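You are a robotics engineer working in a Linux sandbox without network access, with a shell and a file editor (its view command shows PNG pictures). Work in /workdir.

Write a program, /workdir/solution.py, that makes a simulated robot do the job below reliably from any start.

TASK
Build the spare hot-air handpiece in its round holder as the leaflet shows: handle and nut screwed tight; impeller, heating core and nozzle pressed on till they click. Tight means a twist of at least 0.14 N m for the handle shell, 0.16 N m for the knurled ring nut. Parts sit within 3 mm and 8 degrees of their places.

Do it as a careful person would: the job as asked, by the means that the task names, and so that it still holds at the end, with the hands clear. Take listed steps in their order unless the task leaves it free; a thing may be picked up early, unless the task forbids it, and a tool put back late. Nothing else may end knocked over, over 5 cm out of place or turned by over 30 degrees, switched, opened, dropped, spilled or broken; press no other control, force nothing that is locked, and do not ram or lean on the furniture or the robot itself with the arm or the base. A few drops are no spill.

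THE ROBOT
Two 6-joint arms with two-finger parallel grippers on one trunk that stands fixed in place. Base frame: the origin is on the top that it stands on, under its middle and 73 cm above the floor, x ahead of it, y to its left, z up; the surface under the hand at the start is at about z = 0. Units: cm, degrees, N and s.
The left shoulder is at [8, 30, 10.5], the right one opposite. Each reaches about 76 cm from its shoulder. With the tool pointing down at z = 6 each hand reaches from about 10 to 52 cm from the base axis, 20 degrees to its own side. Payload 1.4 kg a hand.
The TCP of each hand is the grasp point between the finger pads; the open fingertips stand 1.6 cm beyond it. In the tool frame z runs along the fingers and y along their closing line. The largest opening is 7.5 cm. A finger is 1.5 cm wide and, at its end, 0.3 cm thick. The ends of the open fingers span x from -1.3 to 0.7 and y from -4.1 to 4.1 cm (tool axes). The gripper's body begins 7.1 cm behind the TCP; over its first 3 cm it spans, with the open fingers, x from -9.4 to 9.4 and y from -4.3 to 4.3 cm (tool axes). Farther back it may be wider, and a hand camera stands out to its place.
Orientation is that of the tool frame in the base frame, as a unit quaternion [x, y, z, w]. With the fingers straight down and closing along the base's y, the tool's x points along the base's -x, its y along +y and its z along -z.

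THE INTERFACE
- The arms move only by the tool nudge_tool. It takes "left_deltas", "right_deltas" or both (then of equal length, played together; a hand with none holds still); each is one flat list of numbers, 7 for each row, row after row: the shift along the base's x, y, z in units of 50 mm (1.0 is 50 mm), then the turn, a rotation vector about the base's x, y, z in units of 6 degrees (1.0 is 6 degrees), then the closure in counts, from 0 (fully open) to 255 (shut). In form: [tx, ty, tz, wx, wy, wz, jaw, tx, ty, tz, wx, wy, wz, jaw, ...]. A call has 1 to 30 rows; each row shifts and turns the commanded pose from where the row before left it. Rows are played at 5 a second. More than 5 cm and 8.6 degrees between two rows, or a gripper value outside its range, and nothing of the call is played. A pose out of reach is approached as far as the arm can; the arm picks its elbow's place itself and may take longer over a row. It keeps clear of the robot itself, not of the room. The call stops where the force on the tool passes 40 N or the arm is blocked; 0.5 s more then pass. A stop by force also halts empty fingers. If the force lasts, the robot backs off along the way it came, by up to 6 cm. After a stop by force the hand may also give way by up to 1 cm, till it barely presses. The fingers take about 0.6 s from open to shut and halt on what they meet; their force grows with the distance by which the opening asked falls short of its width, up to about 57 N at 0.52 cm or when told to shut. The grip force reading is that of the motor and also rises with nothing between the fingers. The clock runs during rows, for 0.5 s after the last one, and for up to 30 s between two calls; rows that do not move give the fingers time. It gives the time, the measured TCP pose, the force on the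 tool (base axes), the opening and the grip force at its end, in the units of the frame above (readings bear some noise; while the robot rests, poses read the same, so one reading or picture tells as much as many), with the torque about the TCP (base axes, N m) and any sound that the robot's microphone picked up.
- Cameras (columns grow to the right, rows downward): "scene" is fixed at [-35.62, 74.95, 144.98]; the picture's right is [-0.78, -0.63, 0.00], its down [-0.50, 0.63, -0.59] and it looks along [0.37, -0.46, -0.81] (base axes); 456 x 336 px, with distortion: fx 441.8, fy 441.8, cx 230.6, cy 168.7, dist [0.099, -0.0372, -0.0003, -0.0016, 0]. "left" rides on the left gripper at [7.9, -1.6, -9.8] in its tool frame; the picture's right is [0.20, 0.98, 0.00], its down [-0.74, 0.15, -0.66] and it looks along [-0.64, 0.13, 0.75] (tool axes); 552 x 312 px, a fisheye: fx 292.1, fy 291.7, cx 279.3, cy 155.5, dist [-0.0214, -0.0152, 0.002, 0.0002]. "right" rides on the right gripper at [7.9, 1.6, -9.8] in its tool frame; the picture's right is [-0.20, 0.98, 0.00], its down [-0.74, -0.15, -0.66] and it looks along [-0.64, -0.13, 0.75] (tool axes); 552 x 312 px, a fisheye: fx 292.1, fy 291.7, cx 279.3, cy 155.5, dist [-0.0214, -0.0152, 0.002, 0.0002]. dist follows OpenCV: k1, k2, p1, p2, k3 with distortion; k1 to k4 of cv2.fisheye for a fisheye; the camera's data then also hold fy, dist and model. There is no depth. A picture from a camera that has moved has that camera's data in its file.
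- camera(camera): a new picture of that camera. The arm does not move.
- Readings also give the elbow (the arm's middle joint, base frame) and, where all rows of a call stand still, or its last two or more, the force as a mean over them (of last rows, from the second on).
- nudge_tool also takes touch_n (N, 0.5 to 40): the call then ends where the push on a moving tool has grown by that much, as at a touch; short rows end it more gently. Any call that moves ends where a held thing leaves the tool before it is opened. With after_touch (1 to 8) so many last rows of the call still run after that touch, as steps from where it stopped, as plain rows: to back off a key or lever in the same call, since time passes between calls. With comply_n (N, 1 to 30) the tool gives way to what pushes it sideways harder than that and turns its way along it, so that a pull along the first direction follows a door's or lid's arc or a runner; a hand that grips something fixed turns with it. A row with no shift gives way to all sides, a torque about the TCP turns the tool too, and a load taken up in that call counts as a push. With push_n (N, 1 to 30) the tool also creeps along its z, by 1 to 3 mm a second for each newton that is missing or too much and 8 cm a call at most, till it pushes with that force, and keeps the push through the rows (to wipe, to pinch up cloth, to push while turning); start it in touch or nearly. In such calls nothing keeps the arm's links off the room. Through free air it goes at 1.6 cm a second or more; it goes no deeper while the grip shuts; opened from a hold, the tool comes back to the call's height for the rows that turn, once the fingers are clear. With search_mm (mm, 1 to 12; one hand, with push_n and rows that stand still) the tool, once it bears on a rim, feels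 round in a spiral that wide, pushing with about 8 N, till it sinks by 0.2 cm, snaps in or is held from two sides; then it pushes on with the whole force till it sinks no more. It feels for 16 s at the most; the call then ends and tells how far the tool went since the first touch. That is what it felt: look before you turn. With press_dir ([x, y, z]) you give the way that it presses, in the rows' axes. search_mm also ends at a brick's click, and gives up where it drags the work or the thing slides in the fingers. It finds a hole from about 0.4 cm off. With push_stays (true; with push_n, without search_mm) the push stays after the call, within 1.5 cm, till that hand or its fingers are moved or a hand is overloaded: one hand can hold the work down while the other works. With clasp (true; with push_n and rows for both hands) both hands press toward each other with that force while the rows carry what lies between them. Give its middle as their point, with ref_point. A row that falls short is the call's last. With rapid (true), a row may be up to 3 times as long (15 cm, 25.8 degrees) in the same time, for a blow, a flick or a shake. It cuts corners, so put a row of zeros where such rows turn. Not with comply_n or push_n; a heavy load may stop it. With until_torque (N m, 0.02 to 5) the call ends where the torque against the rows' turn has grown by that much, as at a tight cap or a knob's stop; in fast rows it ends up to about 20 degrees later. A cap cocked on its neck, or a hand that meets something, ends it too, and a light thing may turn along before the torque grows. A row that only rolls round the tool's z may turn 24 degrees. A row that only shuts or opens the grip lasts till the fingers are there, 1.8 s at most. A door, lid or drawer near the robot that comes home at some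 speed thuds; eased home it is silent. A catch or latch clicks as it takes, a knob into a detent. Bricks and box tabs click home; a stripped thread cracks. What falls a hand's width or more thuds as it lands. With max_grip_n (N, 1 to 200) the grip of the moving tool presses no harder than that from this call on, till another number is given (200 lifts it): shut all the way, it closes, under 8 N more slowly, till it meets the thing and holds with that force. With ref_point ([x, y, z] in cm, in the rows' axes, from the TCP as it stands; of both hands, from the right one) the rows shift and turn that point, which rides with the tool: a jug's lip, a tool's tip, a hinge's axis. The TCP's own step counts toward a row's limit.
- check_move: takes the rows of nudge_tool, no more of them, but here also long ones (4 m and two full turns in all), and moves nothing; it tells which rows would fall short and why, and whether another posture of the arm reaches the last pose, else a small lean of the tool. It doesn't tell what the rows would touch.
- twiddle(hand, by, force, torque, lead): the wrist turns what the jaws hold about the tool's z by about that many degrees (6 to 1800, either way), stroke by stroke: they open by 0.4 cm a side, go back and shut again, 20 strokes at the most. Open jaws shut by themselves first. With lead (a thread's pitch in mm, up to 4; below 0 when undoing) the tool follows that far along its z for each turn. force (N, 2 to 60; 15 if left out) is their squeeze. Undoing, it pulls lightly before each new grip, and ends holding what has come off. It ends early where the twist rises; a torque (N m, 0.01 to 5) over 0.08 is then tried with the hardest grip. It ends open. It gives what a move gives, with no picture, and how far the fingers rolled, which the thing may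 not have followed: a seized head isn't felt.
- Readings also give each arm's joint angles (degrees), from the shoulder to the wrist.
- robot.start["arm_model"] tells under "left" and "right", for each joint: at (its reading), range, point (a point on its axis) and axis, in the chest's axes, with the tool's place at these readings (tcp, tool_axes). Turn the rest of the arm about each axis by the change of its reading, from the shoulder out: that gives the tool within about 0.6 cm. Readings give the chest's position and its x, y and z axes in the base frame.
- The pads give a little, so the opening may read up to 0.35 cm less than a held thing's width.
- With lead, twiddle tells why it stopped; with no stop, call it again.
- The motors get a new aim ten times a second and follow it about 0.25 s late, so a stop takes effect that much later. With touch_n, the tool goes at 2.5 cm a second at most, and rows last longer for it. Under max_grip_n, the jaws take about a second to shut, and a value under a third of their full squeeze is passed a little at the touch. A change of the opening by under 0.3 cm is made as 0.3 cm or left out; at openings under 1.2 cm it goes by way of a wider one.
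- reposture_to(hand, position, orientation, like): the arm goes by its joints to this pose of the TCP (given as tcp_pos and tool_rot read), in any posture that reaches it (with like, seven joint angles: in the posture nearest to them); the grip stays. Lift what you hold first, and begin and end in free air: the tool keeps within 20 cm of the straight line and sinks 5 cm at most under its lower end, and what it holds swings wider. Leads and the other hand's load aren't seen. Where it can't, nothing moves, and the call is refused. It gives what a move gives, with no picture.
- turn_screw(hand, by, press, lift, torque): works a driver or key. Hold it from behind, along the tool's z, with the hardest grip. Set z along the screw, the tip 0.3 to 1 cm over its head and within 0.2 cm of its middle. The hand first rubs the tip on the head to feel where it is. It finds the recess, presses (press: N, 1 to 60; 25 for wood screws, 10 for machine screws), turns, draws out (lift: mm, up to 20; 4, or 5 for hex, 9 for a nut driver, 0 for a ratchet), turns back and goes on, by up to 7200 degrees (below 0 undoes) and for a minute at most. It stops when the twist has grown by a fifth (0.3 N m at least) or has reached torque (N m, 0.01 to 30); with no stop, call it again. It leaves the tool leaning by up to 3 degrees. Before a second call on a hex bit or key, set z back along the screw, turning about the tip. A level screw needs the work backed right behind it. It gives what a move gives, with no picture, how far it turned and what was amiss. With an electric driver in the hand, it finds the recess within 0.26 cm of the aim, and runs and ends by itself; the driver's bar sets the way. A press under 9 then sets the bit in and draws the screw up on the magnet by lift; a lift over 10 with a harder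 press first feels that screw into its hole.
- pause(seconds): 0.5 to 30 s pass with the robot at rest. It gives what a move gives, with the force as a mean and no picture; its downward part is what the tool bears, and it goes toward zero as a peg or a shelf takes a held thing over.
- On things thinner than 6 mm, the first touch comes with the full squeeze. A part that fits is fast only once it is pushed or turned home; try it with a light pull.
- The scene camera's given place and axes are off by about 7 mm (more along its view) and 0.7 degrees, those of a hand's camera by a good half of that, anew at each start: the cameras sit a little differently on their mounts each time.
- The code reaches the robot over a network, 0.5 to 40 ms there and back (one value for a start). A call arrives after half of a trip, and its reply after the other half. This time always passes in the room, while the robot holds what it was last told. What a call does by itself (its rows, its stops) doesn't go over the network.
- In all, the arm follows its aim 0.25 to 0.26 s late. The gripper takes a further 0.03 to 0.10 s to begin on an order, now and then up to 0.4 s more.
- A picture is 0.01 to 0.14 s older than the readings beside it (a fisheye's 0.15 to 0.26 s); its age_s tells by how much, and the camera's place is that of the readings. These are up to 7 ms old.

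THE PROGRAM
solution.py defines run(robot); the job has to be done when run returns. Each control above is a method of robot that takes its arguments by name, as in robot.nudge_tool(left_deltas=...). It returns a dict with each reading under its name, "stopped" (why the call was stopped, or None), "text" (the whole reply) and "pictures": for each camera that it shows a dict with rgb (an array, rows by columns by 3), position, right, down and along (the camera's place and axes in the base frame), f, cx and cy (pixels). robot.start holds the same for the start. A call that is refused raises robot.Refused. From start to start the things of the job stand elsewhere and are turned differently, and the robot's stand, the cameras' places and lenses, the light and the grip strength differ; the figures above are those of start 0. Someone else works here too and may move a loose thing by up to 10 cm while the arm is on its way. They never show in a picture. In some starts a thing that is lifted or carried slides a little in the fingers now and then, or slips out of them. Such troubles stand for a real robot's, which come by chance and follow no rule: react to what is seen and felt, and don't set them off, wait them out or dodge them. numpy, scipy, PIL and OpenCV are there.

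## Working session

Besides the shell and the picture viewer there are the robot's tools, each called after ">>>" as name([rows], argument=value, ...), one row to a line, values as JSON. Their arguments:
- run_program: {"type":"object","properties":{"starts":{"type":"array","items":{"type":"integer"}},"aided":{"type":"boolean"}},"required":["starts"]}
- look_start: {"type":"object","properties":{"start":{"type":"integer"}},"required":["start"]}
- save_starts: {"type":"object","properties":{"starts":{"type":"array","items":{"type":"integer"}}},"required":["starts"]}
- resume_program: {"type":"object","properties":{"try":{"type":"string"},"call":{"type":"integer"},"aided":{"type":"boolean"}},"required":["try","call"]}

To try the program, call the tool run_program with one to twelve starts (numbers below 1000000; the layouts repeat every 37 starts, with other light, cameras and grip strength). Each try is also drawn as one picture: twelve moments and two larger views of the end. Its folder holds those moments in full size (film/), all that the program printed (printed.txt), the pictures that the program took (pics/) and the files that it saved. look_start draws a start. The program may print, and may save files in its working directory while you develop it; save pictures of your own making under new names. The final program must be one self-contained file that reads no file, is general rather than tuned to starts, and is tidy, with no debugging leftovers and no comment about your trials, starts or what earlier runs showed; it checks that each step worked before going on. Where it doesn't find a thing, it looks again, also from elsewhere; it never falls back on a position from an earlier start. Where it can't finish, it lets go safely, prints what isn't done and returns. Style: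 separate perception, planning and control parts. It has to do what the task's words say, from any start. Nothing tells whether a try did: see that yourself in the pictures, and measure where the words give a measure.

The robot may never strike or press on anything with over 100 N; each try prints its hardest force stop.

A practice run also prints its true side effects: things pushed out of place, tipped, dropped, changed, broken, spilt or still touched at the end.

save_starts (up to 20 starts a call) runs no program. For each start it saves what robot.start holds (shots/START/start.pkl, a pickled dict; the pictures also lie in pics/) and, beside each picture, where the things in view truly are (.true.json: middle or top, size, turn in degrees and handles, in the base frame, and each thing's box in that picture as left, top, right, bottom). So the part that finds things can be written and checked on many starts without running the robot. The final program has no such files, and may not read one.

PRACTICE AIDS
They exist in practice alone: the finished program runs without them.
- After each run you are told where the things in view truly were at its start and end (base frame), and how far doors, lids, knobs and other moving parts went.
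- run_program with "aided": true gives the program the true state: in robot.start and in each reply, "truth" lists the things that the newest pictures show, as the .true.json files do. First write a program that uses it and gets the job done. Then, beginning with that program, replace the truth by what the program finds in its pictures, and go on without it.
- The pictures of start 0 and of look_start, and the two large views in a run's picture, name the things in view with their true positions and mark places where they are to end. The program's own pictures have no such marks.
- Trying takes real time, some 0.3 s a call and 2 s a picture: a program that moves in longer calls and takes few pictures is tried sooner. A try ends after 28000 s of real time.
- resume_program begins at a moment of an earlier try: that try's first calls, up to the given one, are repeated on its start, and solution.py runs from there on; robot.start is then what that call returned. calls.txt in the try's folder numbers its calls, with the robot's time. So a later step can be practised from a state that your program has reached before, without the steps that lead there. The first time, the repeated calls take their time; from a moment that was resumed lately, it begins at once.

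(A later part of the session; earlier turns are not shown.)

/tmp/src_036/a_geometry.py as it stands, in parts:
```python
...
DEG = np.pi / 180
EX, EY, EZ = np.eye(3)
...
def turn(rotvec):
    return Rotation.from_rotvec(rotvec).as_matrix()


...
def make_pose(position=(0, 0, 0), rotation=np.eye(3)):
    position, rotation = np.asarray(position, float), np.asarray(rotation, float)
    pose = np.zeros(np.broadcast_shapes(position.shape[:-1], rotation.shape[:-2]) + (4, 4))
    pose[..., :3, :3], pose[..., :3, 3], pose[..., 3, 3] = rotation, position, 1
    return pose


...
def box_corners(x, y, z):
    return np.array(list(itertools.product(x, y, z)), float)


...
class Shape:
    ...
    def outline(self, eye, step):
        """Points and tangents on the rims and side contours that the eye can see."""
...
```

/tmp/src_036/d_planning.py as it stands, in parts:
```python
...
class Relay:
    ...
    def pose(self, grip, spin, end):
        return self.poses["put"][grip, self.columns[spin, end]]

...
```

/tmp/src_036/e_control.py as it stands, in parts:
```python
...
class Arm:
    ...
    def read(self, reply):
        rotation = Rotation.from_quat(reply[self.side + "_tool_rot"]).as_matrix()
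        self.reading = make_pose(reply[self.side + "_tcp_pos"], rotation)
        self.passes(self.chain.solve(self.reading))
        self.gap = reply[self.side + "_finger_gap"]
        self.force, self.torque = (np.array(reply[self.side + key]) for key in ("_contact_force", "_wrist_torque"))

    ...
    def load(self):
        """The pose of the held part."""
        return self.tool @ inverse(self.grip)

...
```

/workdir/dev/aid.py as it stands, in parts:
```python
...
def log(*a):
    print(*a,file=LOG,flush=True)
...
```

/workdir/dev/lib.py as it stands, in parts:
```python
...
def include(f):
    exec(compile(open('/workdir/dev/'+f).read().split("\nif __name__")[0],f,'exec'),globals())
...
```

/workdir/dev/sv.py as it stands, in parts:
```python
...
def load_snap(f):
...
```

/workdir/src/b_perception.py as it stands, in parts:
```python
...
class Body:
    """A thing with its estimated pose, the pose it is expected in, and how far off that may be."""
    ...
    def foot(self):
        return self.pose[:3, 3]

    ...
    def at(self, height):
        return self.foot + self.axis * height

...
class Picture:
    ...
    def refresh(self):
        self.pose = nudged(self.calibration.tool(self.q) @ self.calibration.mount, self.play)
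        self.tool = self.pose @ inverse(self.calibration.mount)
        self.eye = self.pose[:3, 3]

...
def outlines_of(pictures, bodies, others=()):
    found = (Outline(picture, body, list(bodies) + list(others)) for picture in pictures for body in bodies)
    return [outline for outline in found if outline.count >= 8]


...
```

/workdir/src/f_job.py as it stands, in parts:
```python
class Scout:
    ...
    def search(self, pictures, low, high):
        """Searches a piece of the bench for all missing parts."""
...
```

```bash
cd /workdir && n=$(grep -n "PLAN barrel" runs/037_start48/log.txt | head -1 | cut -d: -f1); tail -n +$n runs/037_start48/log.txt | cut -c1-230 | grep -E "measure|HEIGHT|take" | head -20;  python - <<'EOF'
import cv2,glob,numpy as np
fs=[glob.glob('/workdir/runs/037_start48/v%04d*'%n)[0] for n in (871,878,905,1211)]
cv2.imwrite('/tmp/a.png',np.vstack([cv2.imread(f) for f in fs]))
EOF
```

```text
637 t=921 w=1201 take barrel z 0.01 tilt 0.2/0 err [-7.8 -4.8  0.1] moved [-1.6 -1.2  0.  -0.   0.   0. ] worth 0.48
648 t=939 w=1210 measure barrel z 24.18 tilt 1.2/1 err [  6.5 -11.8   1.8] | rel [ 1.1 -2.2] sup [ 0.58 -1.    0.7   0.75] play [0.  0.2]
652 t=942 w=1214 measure barrel z 22.46 tilt 0.3/1 err [  5.9 -12.8   1.6] | rel [ 0.  -0.1] sup [0.7  0.74 0.7  0.7 ] play [0.1 0.1]
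666 t=959 w=1227 HEIGHT barrel z 16.17 tilt 0.3/0 err [  5.6 -12.    1.7] | rel [-0.2  0.2] sup [ 0.86 -1.    0.72 -1.  ] play [0.  0.1] exp 16.05 worth 0.77
670 t=968 w=1231 take insulator z 0.00 tilt 0.0/0 err [  7.3 -15.7   0. ] moved [-0.3  1.4  0.   0.  -0.   0. ] worth 0.57
690 t=994 w=1244 measure insulator z 25.22 tilt 1.9/1 err [  5.3 -13.4   0.2] | rel [0.1 3.7] sup [0.62 0.73 0.6  0.57] play [0.2 0.4]
696 t=999 w=1249 measure insulator z 23.68 tilt 0.5/1 err [  5.7 -12.8  -0.2] | rel [-0.2 -1.1] sup [0.61 0.74 0.61 0.64] play [0.2 0.4]
713 t=1020 w=1267 HEIGHT insulator z 16.31 tilt 0.7/0 err [  5.4 -12.7   0.1] | rel [-0.3 -0. ] sup [0.6  0.55 0.71 0.68] play [0.5 0.1] exp 16.30 worth 0.60
717 t=1029 w=1271 take nut z 0.01 tilt 0.0/0 err [  3.1 -17.3  -0.4] moved [ 0.1  0.8  0.   0.   0.  -0. ] worth 0.57
731 t=1050 w=1282 measure nut z 25.00 tilt 1.2/1 err [  5.9 -13.    0.5] | rel [ 0.7 -1.5] sup [0.62 0.71 0.58 0.65] play [0.1 0.4]
739 t=1056 w=1287 measure nut z 23.73 tilt 0.6/1 err [  6.  -13.   -0.2] | rel [-0.7 -0.6] sup [0.61 0.82 0.54 0.66] play [0.2 0.4]
758 t=1080 w=1305 HEIGHT nut z 15.43 tilt 0.4/0 err [  5.8 -12.6  -0.2] | rel [-0. -0.] sup [0.6  0.58 0.52 0.49] play [0.5 0.2] exp 15.45 worth 0.54
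762 t=1089 w=1309 take nut z 15.50 tilt 0.1/0 err [  5.6 -11.9   0.5] moved [0. 0. 0. 0. 0. 0.] worth 0.00
   [call 845 t=1251] {'until_torque': 0.25} STOP | stopped in row 5 (right hand): the torque grew by the amount asked; the commanded pose is now the measured one
   [call 851 t=1260] {'until_torque': 0.25} STOP | stopped in row 3 (right hand): the torque grew by the amount asked; the commanded pose is now the measured one
857 t=1268 w=1428 HEIGHT nut z 14.99 tilt 0.4/0 err [  6.5 -12.3   0.4] | rel [ 0.1 -0. ] sup [0.52 0.71 0.47 0.85] play [0.3 0.1] exp 14.97 worth 0.48
861 t=1278 w=1432 take guard z 0.02 tilt 0.1/0 err [ 0.9 -9.3  0.2] moved [ 0.5  0.3  0.  -0.   0.  -0. ] worth 0.72
871 t=1296 w=1445 measure guard z 23.64 tilt 7.8/3 err [  5.3 -10.4  10.2] | rel [0.8 0.6] sup [0.19 0.07 0.44 0.2 ] play [0.2 0.6]
878 t=1302 w=1454 measure guard z 22.93 tilt 10.5/11 err [  3.  -18.7   2. ] | rel [ 3.9 13.5] sup [0.34 0.21 0.55 0.19] play [0.3 1. ]
905 t=1335 w=1502 measure guard z 19.17 tilt 11.2/14 err [  5.8 -13.4   3.4] | rel [1.2 2. ] sup [0.56 0.06 0.19 0.38 0.22 0.18] play [0.1 0.4 0.7]
```

View /tmp/a.png

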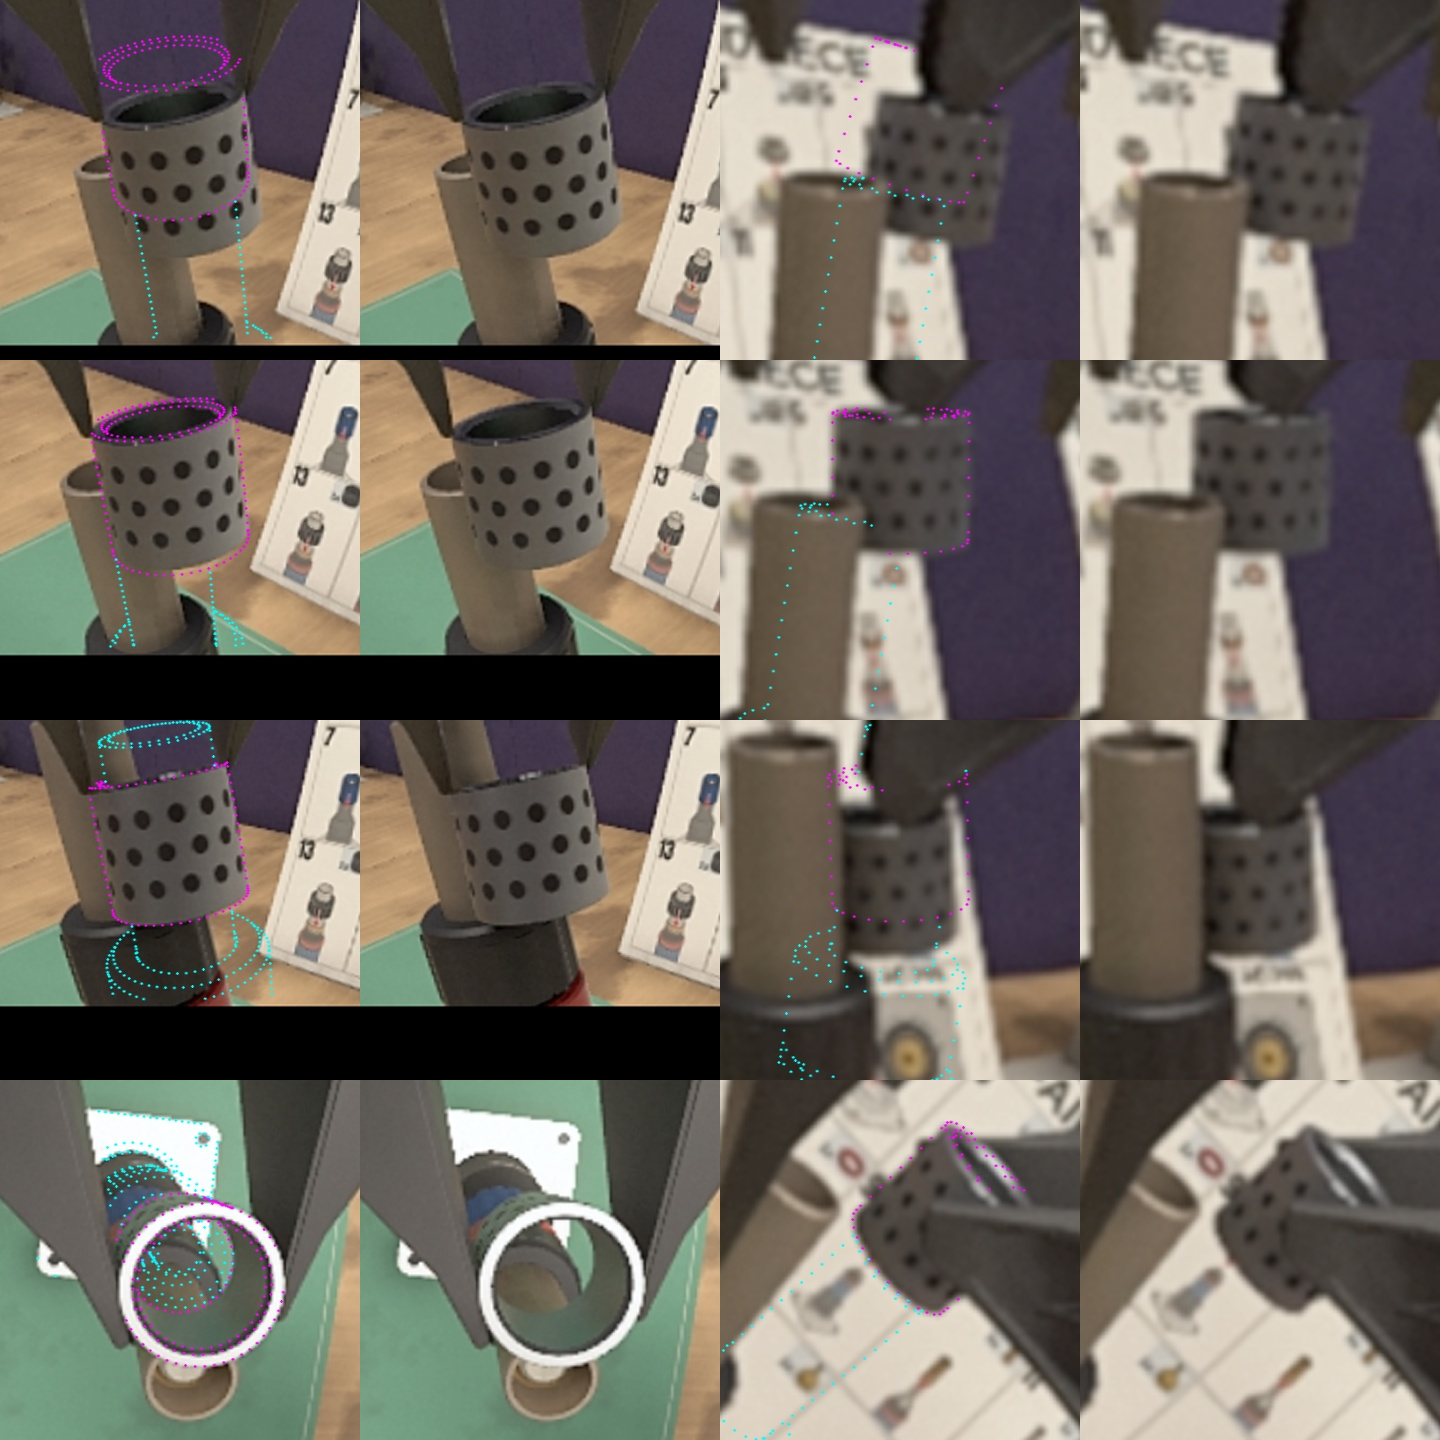

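```bash
cd /workdir && python - <<'EOF'
import pickle,glob
for f in sorted(glob.glob('runs/037_start48/s*.pkl')):
    n=int(f.split('/s')[-1][:4])
    if 850<n<1380:
        st=pickle.load(open(f,'rb')); T=st['truth']
        print(f[17:],*['%s %s %s|'%(k,T[k]['centre'],T[k]['tilt']) for k in('drum','handle','barrel','guard')], 'tray',T['scrap tray']['centre'])
EOF
awk '$1>=864 && $1<=872' runs/037_start48/calls.txt
```

```text
s0857_HEIG_nut.pkl drum [32.0, 4.0, 2.8] 0| handle [33.0, 3.9, 10.4] 0| barrel [33.0, 3.9, 19.7] 0| guard [26.7, -8.2, 1.6] 0| tray [26.5, -36.5, 0.9]
s0857_done_nut.pkl drum [32.0, 4.0, 2.8] 0| handle [33.0, 3.9, 10.4] 0| barrel [33.0, 3.9, 19.7] 0| guard [26.7, -8.2, 1.6] 0| tray [26.5, -36.5, 0.9]
s0861_take_guard.pkl drum [32.0, 4.0, 2.8] 0| handle [33.0, 3.9, 10.4] 0| barrel [33.0, 3.9, 19.7] 0| guard [26.7, -8.2, 1.6] 0| tray [26.5, -36.5, 0.9]
s0871_meas_guard.pkl drum [32.0, 4.1, 3.1] 7| handle [33.1, 5.0, 10.6] 7| barrel [33.1, 6.2, 19.9] 8| guard [33.1, 3.7, 24.2] 3| tray [26.5, -36.5, 0.9]
s0878_meas_guard.pkl drum [32.0, 4.1, 3.1] 7| handle [33.0, 5.0, 10.6] 7| barrel [33.1, 6.2, 19.9] 8| guard [33.2, 3.9, 24.3] 11| tray [26.5, -36.5, 0.9]
s0905_meas_guard.pkl drum [32.0, 4.2, 3.3] 11| handle [33.2, 5.6, 10.7] 11| barrel [33.3, 7.4, 19.9] 12| guard [33.2, 4.5, 20.4] 14| tray [26.5, -36.5, 0.9]
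s0925_HEIG_guard.pkl drum [32.0, 4.2, 3.3] 10| handle [33.2, 5.5, 10.7] 10| barrel [33.5, 7.3, 19.9] 10| guard [9.2, -7.7, 1.7] 90| tray [26.5, -36.5, 0.9]
s0932_HEIG_guard.pkl drum [32.0, 4.2, 3.3] 10| handle [33.2, 5.5, 10.7] 10| barrel [33.5, 7.3, 19.9] 10| guard [8.3, -4.0, 1.7] 90| tray [26.5, -36.8, 0.9]
s0932_setback.pkl drum [32.0, 4.2, 3.3] 10| handle [33.2, 5.5, 10.7] 10| barrel [33.5, 7.3, 19.9] 10| guard [8.3, -4.0, 1.7] 90| tray [26.5, -36.8, 0.9]
s1010_found_guard.pkl drum [32.0, 4.2, 3.3] 10| handle [33.2, 5.5, 10.7] 10| barrel [33.5, 7.3, 19.9] 10| guard [8.3, -4.0, 1.7] 90| tray [26.5, -36.8, 0.9]
s1014_take_guard.pkl drum [32.0, 4.2, 3.3] 10| handle [33.2, 5.5, 10.7] 10| barrel [33.5, 7.3, 19.9] 10| guard [8.3, -4.0, 1.7] 90| tray [26.5, -36.8, 0.9]
s1028_setback.pkl drum [32.0, 4.2, 3.3] 10| handle [33.2, 5.5, 10.7] 10| barrel [33.5, 7.3, 19.9] 10| guard [8.8, -3.7, 1.7] 90| tray [26.5, -36.8, 0.9]
s1037_found_guard.pkl drum [32.0, 4.2, 3.3] 10| handle [33.2, 5.5, 10.7] 10| barrel [33.5, 7.3, 19.9] 10| guard [8.8, -3.7, 1.7] 90| tray [26.5, -36.8, 0.9]
s1040_take_guard.pkl drum [32.0, 4.2, 3.3] 10| handle [33.2, 5.5, 10.7] 10| barrel [33.5, 7.3, 19.9] 10| guard [8.8, -3.7, 1.7] 90| tray [26.5, -36.8, 0.9]
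s1057_meas_guard.pkl drum [32.0, 4.2, 3.3] 10| handle [33.2, 5.5, 10.7] 10| barrel [33.5, 7.3, 19.9] 10| guard [32.7, 4.0, 26.3] 180| tray [26.5, -36.8, 0.9]
s1066_meas_guard.pkl drum [32.0, 4.2, 3.3] 10| handle [33.2, 5.5, 10.7] 10| barrel [33.5, 7.3, 19.9] 10| guard [33.8, 4.2, 25.0] 171| tray [26.5, -36.8, 0.9]
s1089_meas_guard.pkl drum [32.0, 4.2, 3.2] 10| handle [33.2, 5.5, 10.7] 10| barrel [33.4, 7.1, 19.9] 10| guard [33.8, 3.8, 20.4] 171| tray [26.5, -36.8, 0.9]
s1108_HEIG_guard.pkl drum [32.0, 4.2, 3.2] 11| handle [32.9, 5.6, 10.7] 11| barrel [32.8, 7.4, 19.9] 11| guard [41.0, -22.0, 1.7] 90| tray [26.5, -36.8, 0.9]
s1115_HEIG_guard.pkl drum [32.0, 4.2, 3.2] 11| handle [32.9, 5.6, 10.7] 11| barrel [32.8, 7.4, 19.9] 11| guard [41.0, -22.0, 1.7] 90| tray [26.5, -36.8, 0.9]
s1115_setback.pkl drum [32.0, 4.2, 3.2] 11| handle [32.9, 5.6, 10.7] 11| barrel [32.8, 7.4, 19.9] 11| guard [41.0, -22.0, 1.7] 90| tray [26.5, -36.8, 0.9]
s1192_found_guard.pkl drum [32.0, 4.2, 3.2] 11| handle [32.9, 5.6, 10.7] 11| barrel [32.8, 7.3, 19.9] 11| guard [41.0, -22.0, 1.7] 90| tray [26.5, -36.8, 0.9]
s1195_take_guard.pkl drum [32.0, 4.2, 3.2] 11| handle [32.9, 5.6, 10.7] 11| barrel [32.8, 7.3, 19.9] 11| guard [41.0, -22.0, 1.7] 90| tray [26.5, -36.8, 0.9]
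s1207_meas_guard.pkl drum [32.0, 4.2, 3.2] 11| handle [32.9, 5.6, 10.7] 11| barrel [32.8, 7.3, 19.9] 11| guard [33.2, 3.6, 26.7] 2| tray [26.5, -36.8, 0.9]
s1211_meas_guard.pkl drum [32.0, 4.2, 3.2] 11| handle [32.9, 5.6, 10.7] 11| barrel [32.8, 7.3, 19.9] 11| guard [33.5, 4.9, 25.4] 2| tray [26.5, -36.8, 0.9]
s1233_meas_guard.pkl drum [32.0, 4.2, 3.3] 11| handle [32.9, 5.7, 10.7] 11| barrel [32.7, 7.6, 19.9] 11| guard [33.3, 4.5, 20.3] 2| tray [26.5, -36.8, 0.9]
s1252_HEIG_guard.pkl drum [32.0, 4.2, 3.3] 12| handle [32.7, 5.8, 10.8] 12| barrel [32.4, 7.9, 19.9] 12| guard [39.5, -22.7, 1.7] 90| tray [26.5, -36.8, 0.9]
s1259_HEIG_guard.pkl drum [32.0, 4.2, 3.3] 12| handle [32.7, 5.8, 10.8] 12| barrel [32.4, 7.9, 19.9] 12| guard [39.5, -22.7, 1.7] 90| tray [26.5, -36.8, 0.9]
s1259_setback.pkl drum [32.0, 4.2, 3.3] 12| handle [32.7, 5.8, 10.8] 12| barrel [32.4, 7.9, 19.9] 12| guard [39.5, -22.7, 1.7] 90| tray [26.5, -36.8, 0.9]
s1336_found_guard.pkl drum [32.0, 4.0, 2.8] 0| handle [33.0, 4.0, 10.4] 0| barrel [33.0, 4.0, 19.7] 0| guard [39.5, -22.7, 1.7] 90| tray [26.5, -36.8, 0.9]
s1339_take_guard.pkl drum [32.0, 4.0, 2.8] 0| handle [33.0, 4.0, 10.4] 0| barrel [33.0, 4.0, 19.7] 0| guard [39.5, -22.7, 1.7] 90| tray [26.5, -36.8, 0.9]
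s1349_meas_guard.pkl drum [32.0, 4.0, 2.8] 0| handle [33.0, 4.0, 10.4] 0| barrel [33.0, 4.0, 19.7] 0| guard [32.7, 4.0, 25.9] 177| tray [26.5, -36.8, 0.9]
s1355_meas_guard.pkl drum [32.0, 4.0, 2.8] 0| handle [33.0, 4.0, 10.4] 0| barrel [33.0, 4.0, 19.7] 0| guard [33.1, 4.3, 25.4] 179| tray [26.5, -36.8, 0.9]
s1375_HEIG_guard.pkl drum [32.0, 4.0, 2.8] 0| handle [33.0, 4.0, 10.4] 0| barrel [33.0, 4.0, 19.7] 0| guard [32.9, 4.1, 19.3] 180| tray [26.5, -36.8, 0.9]
s1375_done_guard.pkl drum [32.0, 4.0, 2.8] 0| handle [33.0, 4.0, 10.4] 0| barrel [33.0, 4.0, 19.7] 0| guard [32.9, 4.1, 19.3] 180| tray [26.5, -36.8, 0.9]
s1379_take_nozzle.pkl drum [32.0, 4.0, 2.8] 0| handle [33.0, 4.0, 10.4] 0| barrel [33.0, 4.0, 19.7] 0| guard [32.9, 4.1, 19.3] 180| tray [26.5, -36.8, 0.9]
864 1283.5 s nudge_tool
865 1284.3 s nudge_tool
866 1287.1 s nudge_tool
867 1288.6 s nudge_tool
868 1292.0 s nudge_tool
869 1296.1 s nudge_tool
870 1296.3 s camera
871 1296.5 s camera
872 1298.2 s nudge_tool
```

```bash
cd /workdir && cat > /tmp/sl.py <<'EOF'
import re,glob,numpy as np
N=0;S=[];SUP=[]
for f in sorted(glob.glob('runs/03[0-7]_start*/log.txt')):
    L=open(f).read().split('\n'); first=False
    for i,l in enumerate(L):
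        if ' gripped ' in l: first=True
        m=re.search(r' slid \[(.*)\]',l)
        if m:
            v=np.array(m.group(1).split(),float)
            if first:
                N+=1
                if np.linalg.norm(v[:3])>4.5: print(f[5:17],l[:70],'|',L[i+1].split(' ',3)[-1][:130])
            first=False
        if 'left the tool' in l: print(f[5:17],l[:50],'SLIP')
        m=re.search(r' measure (\w+).* sup \[(.*?)\]',l)
        if m: SUP.append((max(np.array(m.group(2).split(),float)[1::2]),f[5:17],l.split()[0],m.group(1)))
print(N)
EOF
python /tmp/sl.py
```

```text
030_start2/l 308 t=407 w=348 slid [10.8  0.   8.4 -0.  -4.6  0. ] | measure handle z 6.00 tilt 3.3/3 err [ 4.6 -0.8 -1.6] | rel [ 1.2 -2.5] sup [ 0.66 -1.    0.65  0.38] play [0.1 0.1]
030_start2/l 929 t=1261 w=831 slid [ 2.4 -0.4 -6.2  0.6 -2.6  1.8] | PLAN nozzle cost 8.4 left early 0.0 skew 0 from [22.  1.  2.] tool [ 0.32 -0.56 -0.77] -> [ 0.64  0.   -0.77] to [33. 24. 23.]
030_start4/l 257 t=375 w=327 slid [ 0.6  0.  -5.5 -0.2 -2.  -0. ] | PLAN motor cost inf None
030_start4/l 296 t=430 w=360 slid [ 2.6 -0.2 -4.6  0.2  3.  -0.7] | PLAN motor cost inf None
030_start4/l 324 t=459 w=375 slid [ 1.9 -0.2 -4.9 -0.   5.8  0. ] | SETBACK there is no way to bring the motor to the stack @ ['put_on']
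030_start4/l 389 t=533 w=418 slid [ 2.3 -0.3 -5.1  0.   4.9 -0.1] | PLAN motor cost inf None
030_start4/l 437 t=585 w=444 slid [ 3.1 -0.3 -3.3 -0.1  3.   0.4] | PLAN motor cost inf None
030_start4/l 632 t=811 w=563 slid [ 2.6 -0.3 -3.7  0.   4.9 -0.1] | [call 642 t=820] {}  | right hand out of reach, approached as far as the arm can: row 1 (row 1: the arm can't take that pose from 
030_start4/l    [call 687 t=870] {} STOP | stopped in row 1 (ri SLIP
030_start4/l 889 t=1113 w=727 slid [ 3.4 -0.3 -4.9 -0.   4.5  0.2] | PLAN motor cost inf None
030_start5/l    [call 98 t=160] {} STOP | stopped in row 7 (lef SLIP
031_start0/l 804 t=918 w=880 slid [-0.  -0.5 -5.1  0.1 -0.1 -0.2] | measure barrel z 24.36 tilt 1.6/1 err [0.3 6.4 1.6] | rel [ 6.8 -0.1] sup [ 0.58 -1.    0.34  0.75] play [0.1 0.2]
031_start0/l    [call 1172 t=1336] {} STOP | stopped in row 18  SLIP
031_start0/l    [call 1180 t=1350] {} STOP | stopped in row 12  SLIP
031_start0/l    [call 1227 t=1421] {} STOP | stopped in row 10  SLIP
031_start0/l    [call 1235 t=1434] {} STOP | stopped in row 12  SLIP
031_start0/l    [call 1248 t=1450] {} STOP | stopped in row 11  SLIP
031_start0/l    [call 1255 t=1463] {} STOP | stopped in row 17  SLIP
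031_start0/l    [call 1290 t=1529] {} STOP | stopped in row 12  SLIP
031_start0/l    [call 1303 t=1556] {} STOP | stopped in row 18  SLIP
031_start0/l    [call 1312 t=1570] {} STOP | stopped in row 17  SLIP
031_start0/l 1429 t=1736 w=1421 slid [ 1.1 -0.1 -5.9  0.  -5.3  0.1] | nozzle [24.4, 7.8, 2.8] -> [26.2, 8.8, 1.9] tilt 34 0 last seen call 1433
031_start1/l    [call 92 t=148] {} STOP | stopped in row 4 (lef SLIP
031_start14/ 280 t=356 w=509 slid [  3.   -0.3   3.9  -0.2 -20.4   0.4] | nozzle [16.0, -11.8, 1.7] -> [15.8, -12.1, 1.1] tilt 139 115 last seen call 282
031_start14/    [call 950 t=1210] {} STOP | stopped in row 10 ( SLIP
031_start14/    [call 957 t=1223] {} STOP | stopped in row 18 ( SLIP
031_start14/    [call 1008 t=1298] {} STOP | stopped in row 8 ( SLIP
031_start4/l 491 t=502 w=601 slid [ 2.6  0.2 -3.8 -0.1 -0.1  0.1] | measure drum z 4.33 tilt 1.0/1 err [-4.9 -0.9  0.3] yaw -0 | rel [ 0.1 -2.6] sup [0.47 0.7  0.65 0.55] play [0.2 0.6]
031_start4/l 943 t=1132 w=939 slid [ 5.   0.8 -0.8 -0.8  3.4 -0.6] | measure mica z 24.16 tilt 3.8/2 err [-4.7 -2.2  1.5] | rel [-8.9  0.1] sup [0.64 0.67 0.84 0.64] play [0.1 0.5]
031_start6/l 252 t=334 w=504 slid [ 1.  -1.6 -5.4 -0.   2.  -0.9] | measure handle z 7.67 tilt 2.8/3 err [ 4.5 -3.9  0.1] | rel [ 5.8 -2.7] sup [ 0.59 -1.    0.58  0.52] play [0.2 0.6]
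031_start6/l    [call 801 t=1077] {} STOP | stopped in row 17 ( SLIP
031_start6/l    [call 810 t=1093] {} STOP | stopped in row 16 ( SLIP
031_start7/l 464 t=687 w=680 slid [ 4.  -0.1 -2.5 -0.2 -6.   0.6] | core [24.4, 38.2, 1.3] -> [23.8, 37.9, 0.9] tilt 94 94 last seen call 467
031_start8/l 88 t=150 w=368 slid [ 0.2 -0.   6.1  0.1 -0.1  0.3] | measure drum z 3.31 tilt 0.8/1 err [-10.3   0.8   0.1] yaw -0 | rel [-1.7 -0.8] sup [0.6  0.64 0.54 0.67] play [0.2 0.2]
031_start8/l 285 t=457 w=609 slid [-0.8  0.3 13.4 -0.4 -1.5 -0. ] | PLAN motor cost inf None
031_start8/l 633 t=986 w=1020 slid [-0.2  0.3 12.5 -0.6 -3.  -0. ] | SETBACK there is no way to bring the motor to the stack @ ['put_on']
033_start6/l 298 t=380 w=212 slid [ 1.   1.  -4.6  0.   1.8  0.6] | measure handle z 7.68 tilt 2.1/2 err [ 3.3 -2.9  0.3] | rel [-1.1 -6.8] sup [ 0.69 -1.    0.47  0.48] play [0.2 0.5]
035_start12/ 518 t=685 w=579 slid [ 0.6 -0.3 -5.5  0.  -0.5  0.2] | measure core z 18.21 tilt 0.8/1 err [3.1 0.4 1.1] | rel [ 5.2 -2.9] sup [0.57 0.48 0.67 0.59] play [0.2 0.2]
035_start16/ 344 t=446 w=476 slid [ 9.6 -0.2 -5.  -0.   1.4 -0.1] | measure handle z 6.86 tilt 2.5/2 err [-5.5  2.1 -4. ] | rel [ 4.4 -6.5] sup [ 0.34 -1.    0.48  0.59] play [0.2 0.2]
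035_start16/ 542 t=622 w=596 slid [10.4  0.5 -0.8 -0.   0.8  0.2] | measure handle z 6.93 tilt 1.6/2 err [-7.3 -2.9 -3.2] | rel [-2.3 -3.7] sup [ 0.27 -1.    0.71  0.51] play [0.3 0.6]
035_start16/ 1217 t=1339 w=992 slid [ 2.8 -0.3 -5.6  0.  -0.1  0.2] | measure core z 17.80 tilt 0.4/1 err [-8.6  0.9 -0. ] | rel [ 5.9 -1.2] sup [0.5  0.29 0.51 0.56] play [0.1 0.5]
035_start3/l 494 t=669 w=602 slid [ 0.7 -0.4 -5.3 -0.   0.8 -0.4] | measure core z 18.17 tilt 0.8/0 err [-13.2   7.6   0.7] | rel [ 8.5 -4.9] sup [ 0.55 -1.    0.73  0.4 ] play [0.1 0.7]
035_start4/l    [call 89 t=144] {} STOP | stopped in row 6 (lef SLIP
035_start5/l    [call 994 t=1226] {} STOP | stopped in row 9 (l SLIP
035_start8/l 867 t=1174 w=860 slid [ 2.4  0.  -4.8 -0.1  3.1 -0.3] | nozzle [20.3, 2.3, 2.5] -> [21.7, 1.0, 1.9] tilt 29 0 last seen call 873
036_start0/l 525 t=685 w=599 slid [ -3.4  -0.2  21.5   0.  -14.7  -0.3] | measure core z 18.25 tilt 14.6/15 err [-2.2  1.4  0.4] | rel [-12.6 -15.1] sup [ 0.62 -1.    0.81  0.41] play [0.1 0.1]
036_start14/ 334 t=428 w=478 slid [ 1.  -0.6 -4.4  0.   0.9 -0.2] | measure handle z 7.38 tilt 2.1/2 err [-0.6  3.2 -0.8] | rel [  3.7 -10. ] sup [ 0.52 -1.    0.54  0.55] play [0.1 0.2]
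036_start16/    [call 92 t=157] {} STOP | stopped in row 1 (rig SLIP
036_start16/    [call 154 t=239] {} STOP | stopped in row 4 (ri SLIP
036_start16/ 304 t=434 w=484 slid [-2.2 -0.3  5.3 -0.  10.4 -0. ] | nozzle [13.0, -9.0, 1.4] -> [12.6, -8.5, 1.1] tilt 125 115 last seen call 308
036_start16/ 331 t=471 w=498 slid [ 2.5 -0.3 -4.9 -0.   0.4 -0.1] | measure handle z 7.19 tilt 2.7/3 err [-7.8 -2.4 -1.7] | rel [ 7.9 -3. ] sup [ 0.26 -1.    0.64  0.57] play [0.1 0.2]
036_start17/ 283 t=377 w=462 slid [ 1.6  0.6 -5.5  0.   0.5  0.3] | measure handle z 6.91 tilt 1.6/1 err [ 2.1 -7.6 -1.4] | rel [10.   6.6] sup [ 0.4  -1.    0.66  0.55] play [0.4 0.2]
036_start43/ 314 t=413 w=467 slid [ 1.7 -1.2 -4.4 -0.   0.9 -0.6] | measure handle z 7.51 tilt 2.5/3 err [ 6.5  0.1 -0.5] | rel [ 2.  -6.7] sup [ 0.5  -1.    0.62  0.49] play [0.2 0.2]
036_start44/ 290 t=416 w=462 slid [ 2.3  0.3  5.  -0.1  2.9 -0.2] | measure handle z 7.66 tilt 3.2/3 err [-11.9   2.   -1. ] | rel [-4.5  3.8] sup [0.6  0.41 0.5  0.49] play [0.4 0.2]
036_start46/ 726 t=958 w=762 slid [ 9.1  0.   8.9  0.   0.5 -0. ] | measure barrel z 22.90 tilt 0.6/1 err [-4.   6.1  1. ] | rel [2.7 0.8] sup [ 0.54 -1.    0.58  0.73] play [0.2 0.1]
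036_start53/ 284 t=400 w=469 slid [ 1.6 -0.1 -4.8 -0.   0.8  0. ] | measure handle z 7.32 tilt 2.6/3 err [-8.  -4.4 -1.4] | rel [ 4.9 -7. ] sup [ 0.28 -1.    0.69  0.58] play [0.3 0.1]
037_start38/ 268 t=378 w=883 slid [ 1.4  0.9 -4.8  0.   1.5  0.5] | measure handle z 7.12 tilt 3.3/3 err [-4.6  3.1 -1.4] | rel [3.2 2.4] sup [ 0.3  -1.    0.51  0.56] play [0.3 0.2]
037_start48/ 313 t=455 w=921 slid [ 4.5  0.3 -4.2 -0.   1.4  0.1] | measure handle z 6.82 tilt 2.8/2 err [  6.6 -14.1  -0.3] | rel [ 9.1 -8. ] sup [ 0.53 -1.    0.59  0.63] play [0.2 0.2]
037_start48/ 871 t=1296 w=1445 slid [ 5.2 -0.2 10.7  0.1 -7.2 -0.1] | measure guard z 23.64 tilt 7.8/3 err [  5.3 -10.4  10.2] | rel [0.8 0.6] sup [0.19 0.07 0.44 0.2 ] play [0.2 0.6]
037_start48/    [call 1028 t=1552] {} STOP | stopped in row 1 ( SLIP
037_start48/ 1057 t=1611 w=1650 slid [-3.4  0.1  3.2  0.1 -7.7 -0.3] | measure guard z 24.90 tilt 7.5/180 err [  2.8 -10.7   1.8] | rel [9.5 1.3] sup [0.6  0.44 0.39 0.2 ] play [0.5 0.3]
037_start48/ 1349 t=2092 w=1930 slid [-0.1 -0.5  4.8  0.4 -1.8  0.5] | measure guard z 24.36 tilt 1.6/177 err [  6.8 -12.8   0.6] | rel [2.9 2.3] sup [0.79 0.49 0.55 0.65] play [0.1 0.3]
713
```

```bash
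cd /workdir && sed -n 30,135p src/a_geometry.py
```

```text
def wrap(angle):
    return (angle + np.pi) % (2 * np.pi) - np.pi


def heading(angle):
    return np.stack([np.cos(angle), np.sin(angle), np.zeros_like(angle, dtype=float)], -1)


def azimuth(v):
    return np.arctan2(v[..., 1], v[..., 0])


def turn(rotvec):
    return Rotation.from_rotvec(rotvec).as_matrix()


def rotvec_of(matrix):
    return Rotation.from_matrix(matrix).as_rotvec()


def about(axis, angle):
    """Rotation matrices about a base axis (0, 1 or 2), for one angle or many."""
    i, j = (axis + 1) % 3, (axis + 2) % 3
    m = np.zeros(np.shape(angle) + (3, 3))
    m[..., axis, axis] = 1
    m[..., i, i] = m[..., j, j] = np.cos(angle)
    m[..., j, i] = np.sin(angle)
    m[..., i, j] = -m[..., j, i]
    return m


def make_pose(position=(0, 0, 0), rotation=np.eye(3)):
    position, rotation = np.asarray(position, float), np.asarray(rotation, float)
    pose = np.zeros(np.broadcast_shapes(position.shape[:-1], rotation.shape[:-2]) + (4, 4))
    pose[..., :3, :3], pose[..., :3, 3], pose[..., 3, 3] = rotation, position, 1
    return pose


def inverse(pose):
    back = np.swapaxes(pose[..., :3, :3], -1, -2)
    return make_pose(-(back @ pose[..., :3, 3:])[..., 0], back)


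def to_world(pose, points):
    return points @ np.swapaxes(pose[..., :3, :3], -1, -2) + pose[..., None, :3, 3]


def to_local(pose, points):
    return (points - pose[:3, 3]) @ pose[:3, :3]


def shifted(pose, shift):
    return make_pose(pose[..., :3, 3] + shift, pose[..., :3, :3])


def nudged(pose, twist):
    """The pose shifted by twist[:3] and turned about its own origin by twist[3:], both in base axes."""
    return make_pose(pose[:3, 3] + twist[:3], turn(twist[3:]) @ pose[:3, :3])


def twist_between(a, b):
    return np.r_[b[:3, 3] - a[:3, 3], rotvec_of(b[:3, :3] @ a[:3, :3].T)]


def swing(a, b):
    """The smallest rotation that takes the unit vector a to b."""
    axis = np.cross(a, b)
    if np.linalg.norm(axis) < 1e-9:
        return np.eye(3) if a @ b > 0 else turn(np.pi * unit(np.cross(a, [0.3, 0.9, 0.1])))
    return turn(unit(axis) * np.arctan2(np.linalg.norm(axis), a @ b))


def angle_between(a, b):
    return np.arccos(np.clip(unit(a) @ unit(b), -1, 1))


TOOL_DOWN = np.diag([-1.0, 1.0, -1.0])
SPINS = make_pose(rotation=about(2, np.arange(24) * 15 * DEG))


class Chain:
    """One arm as its motors see it: a base turn, three parallel pitch joints, a sideways tilt and a roll."""

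    USED = [0, 1, 3, 4, 5, 6]
    ZERO_DEG = np.array([0, 0, 90, 90, 90, 0.0])
    AXES = np.array([EZ, EY, EY, EY, EX, EZ])
    STIFFNESS = np.array([8000, 8000, 8000, 1000, 1000, 1000.0])  # N cm per radian that the command is ahead

    def __init__(self, model, chest):
        points, axes = np.array(model["point"])[self.USED] + chest, unit(np.array(model["axis"])[self.USED])
        tcp = np.array(model["tcp"]) + chest
        for i, angle in enumerate((self.ZERO_DEG - np.array(model["at"])[self.USED]) * DEG):
            r = turn(axes[i] * angle)
            points[i + 1:], axes[i + 1:] = (points[i + 1:] - points[i]) @ r.T + points[i], axes[i + 1:] @ r.T
            tcp = r @ (tcp - points[i]) + points[i]
        sign = np.sign((axes * self.AXES).sum(1))
        self.limits = np.sort(sign[:, None] * (np.array(model["range"])[self.USED] - self.ZERO_DEG[:, None]), 1) * DEG
        self.base = points[0] * [1, 1, 0]
        wrist = np.array([points[3, 0], 0, points[4, 2]])
        flat = [1, 0, 1]
        self.links = np.diff([self.base * flat, points[1] * flat, points[2] * flat, points[3] * flat, wrist, wrist,
                              tcp * flat], axis=0)

    def frames(self, q):
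        """The frames that the six joints carry, and the tool's pose last; shape (..., 7, 4, 4)."""
        q = np.asarray(q)
```

```bash
cd /workdir && cat > dev/t26.py <<'EOF'
exec(open('/workdir/dev/lib.py').read()); include('sv.py')
import time
def lean_fit(pictures, stack, others=()):
    holder, drum = stack[:2]
    ticks = np.arange(-15, 15.1, 0.6) * DEG
    leans = box_corners(ticks, ticks, [0])
    tilts, pivot = np.linalg.norm(leans, axis=1), drum.at(0.9)
    moves = make_pose(pivot + drum.shape.radius * tilts[:, None] * EZ, turn(leans)) @ make_pose(-pivot)
    fits, count = np.zeros(len(leans)), 60
    for picture in pictures:
        outlines = outlines_of([picture], stack[1:], [holder, *others])
        if outlines:
            fit = sum(outline.fit(moves @ outline.body.pose) for outline in outlines)
            fits += cv2.dilate(fit.reshape(len(ticks), -1), np.ones((3, 3))).ravel()
            count += sum(outline.count for outline in outlines)
    fits /= count
    return fits.max(), fits[tilts < 3 * DEG].max(), leans[fits.argmax()] / DEG, count
if __name__=='__main__':
  R=[]
  for f in sorted(glob.glob('runs/03[67]_start*/s*_[mH][eE]*.pkl'))[int(sys.argv[1])::2]:
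    st,cal,pics,W=load_snap(f); n=st['body'][0]
    if 'handle' not in W.built or n=='handle': continue
    for p in pics: p.play=np.zeros(6); p.refresh()
    part=Body(n,st['body'][1]); stack=[b for b in W.built.values() if b.name!=n]
    for b in stack[1:]: b.pose=make_pose(np.r_[stack[0].foot[:2],b.foot[2]],stack[0].pose[:3,:3])
    t=time.time(); r=lean_fit(pics,stack,[part]); tt=st['truth']['handle']['tilt']
    R.append((r[1],time.time()-t))
    if r[0]-r[1]>0.02 or tt>2: print(f[5:],'true',tt,'best %.2f upright %.2f'%r[:2],r[2].round(1),r[3],flush=True)
  print(len(R),np.percentile(R,[0,1,5,50,100],axis=0).T)
EOF
export OMP_NUM_THREADS=1 OPENBLAS_NUM_THREADS=1
(timeout 570 python dev/t26.py 0 > /tmp/o0 2>&1 &) ; timeout 570 python dev/t26.py 1 > /tmp/o1 2>&1; sleep 10; cat /tmp/o0 /tmp/o1
```

```text
037_start48/s0878_meas_guard.pkl true 7 best 0.34 upright 0.11 [-7.8 -0.   0. ] 267
037_start48/s0925_HEIG_guard.pkl true 10 best 0.42 upright 0.11 [-9.6  0.6  0. ] 395
037_start48/s1057_meas_guard.pkl true 10 best 0.40 upright 0.01 [-10.8   1.8   0. ] 395
037_start48/s1089_meas_guard.pkl true 10 best 0.45 upright 0.08 [-10.8   0.6   0. ] 785
037_start48/s1115_HEIG_guard.pkl true 11 best 0.51 upright 0.01 [-11.4  -0.    0. ] 788
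037_start48/s1211_meas_guard.pkl true 11 best 0.41 upright 0.08 [-11.4  -0.6   0. ] 543
037_start48/s1252_HEIG_guard.pkl true 12 best 0.44 upright 0.17 [-12.6  -2.4   0. ] 591
244 [[0.01 0.08 0.26 0.43 0.63]
 [0.13 0.14 0.16 0.27 0.61]]
037_start48/s0871_meas_guard.pkl true 7 best 0.37 upright 0.10 [-7.8 -0.   0. ] 280
037_start48/s0905_meas_guard.pkl true 11 best 0.33 upright 0.10 [-11.4   1.2   0. ] 639
037_start48/s0932_HEIG_guard.pkl true 10 best 0.55 upright 0.15 [-11.4   1.2   0. ] 965
037_start48/s1066_meas_guard.pkl true 10 best 0.44 upright 0.07 [-10.2   1.2   0. ] 425
037_start48/s1108_HEIG_guard.pkl true 11 best 0.42 upright 0.08 [-12.   -1.2   0. ] 440
037_start48/s1207_meas_guard.pkl true 11 best 0.41 upright 0.10 [-11.4  -0.6   0. ] 532
037_start48/s1233_meas_guard.pkl true 11 best 0.43 upright 0.14 [-12.   -1.2   0. ] 885
037_start48/s1259_HEIG_guard.pkl true 12 best 0.47 upright 0.01 [-12.6  -1.2   0. ] 763
243 [[0.01 0.09 0.27 0.43 0.6 ]
 [0.12 0.13 0.17 0.27 0.73]]
```

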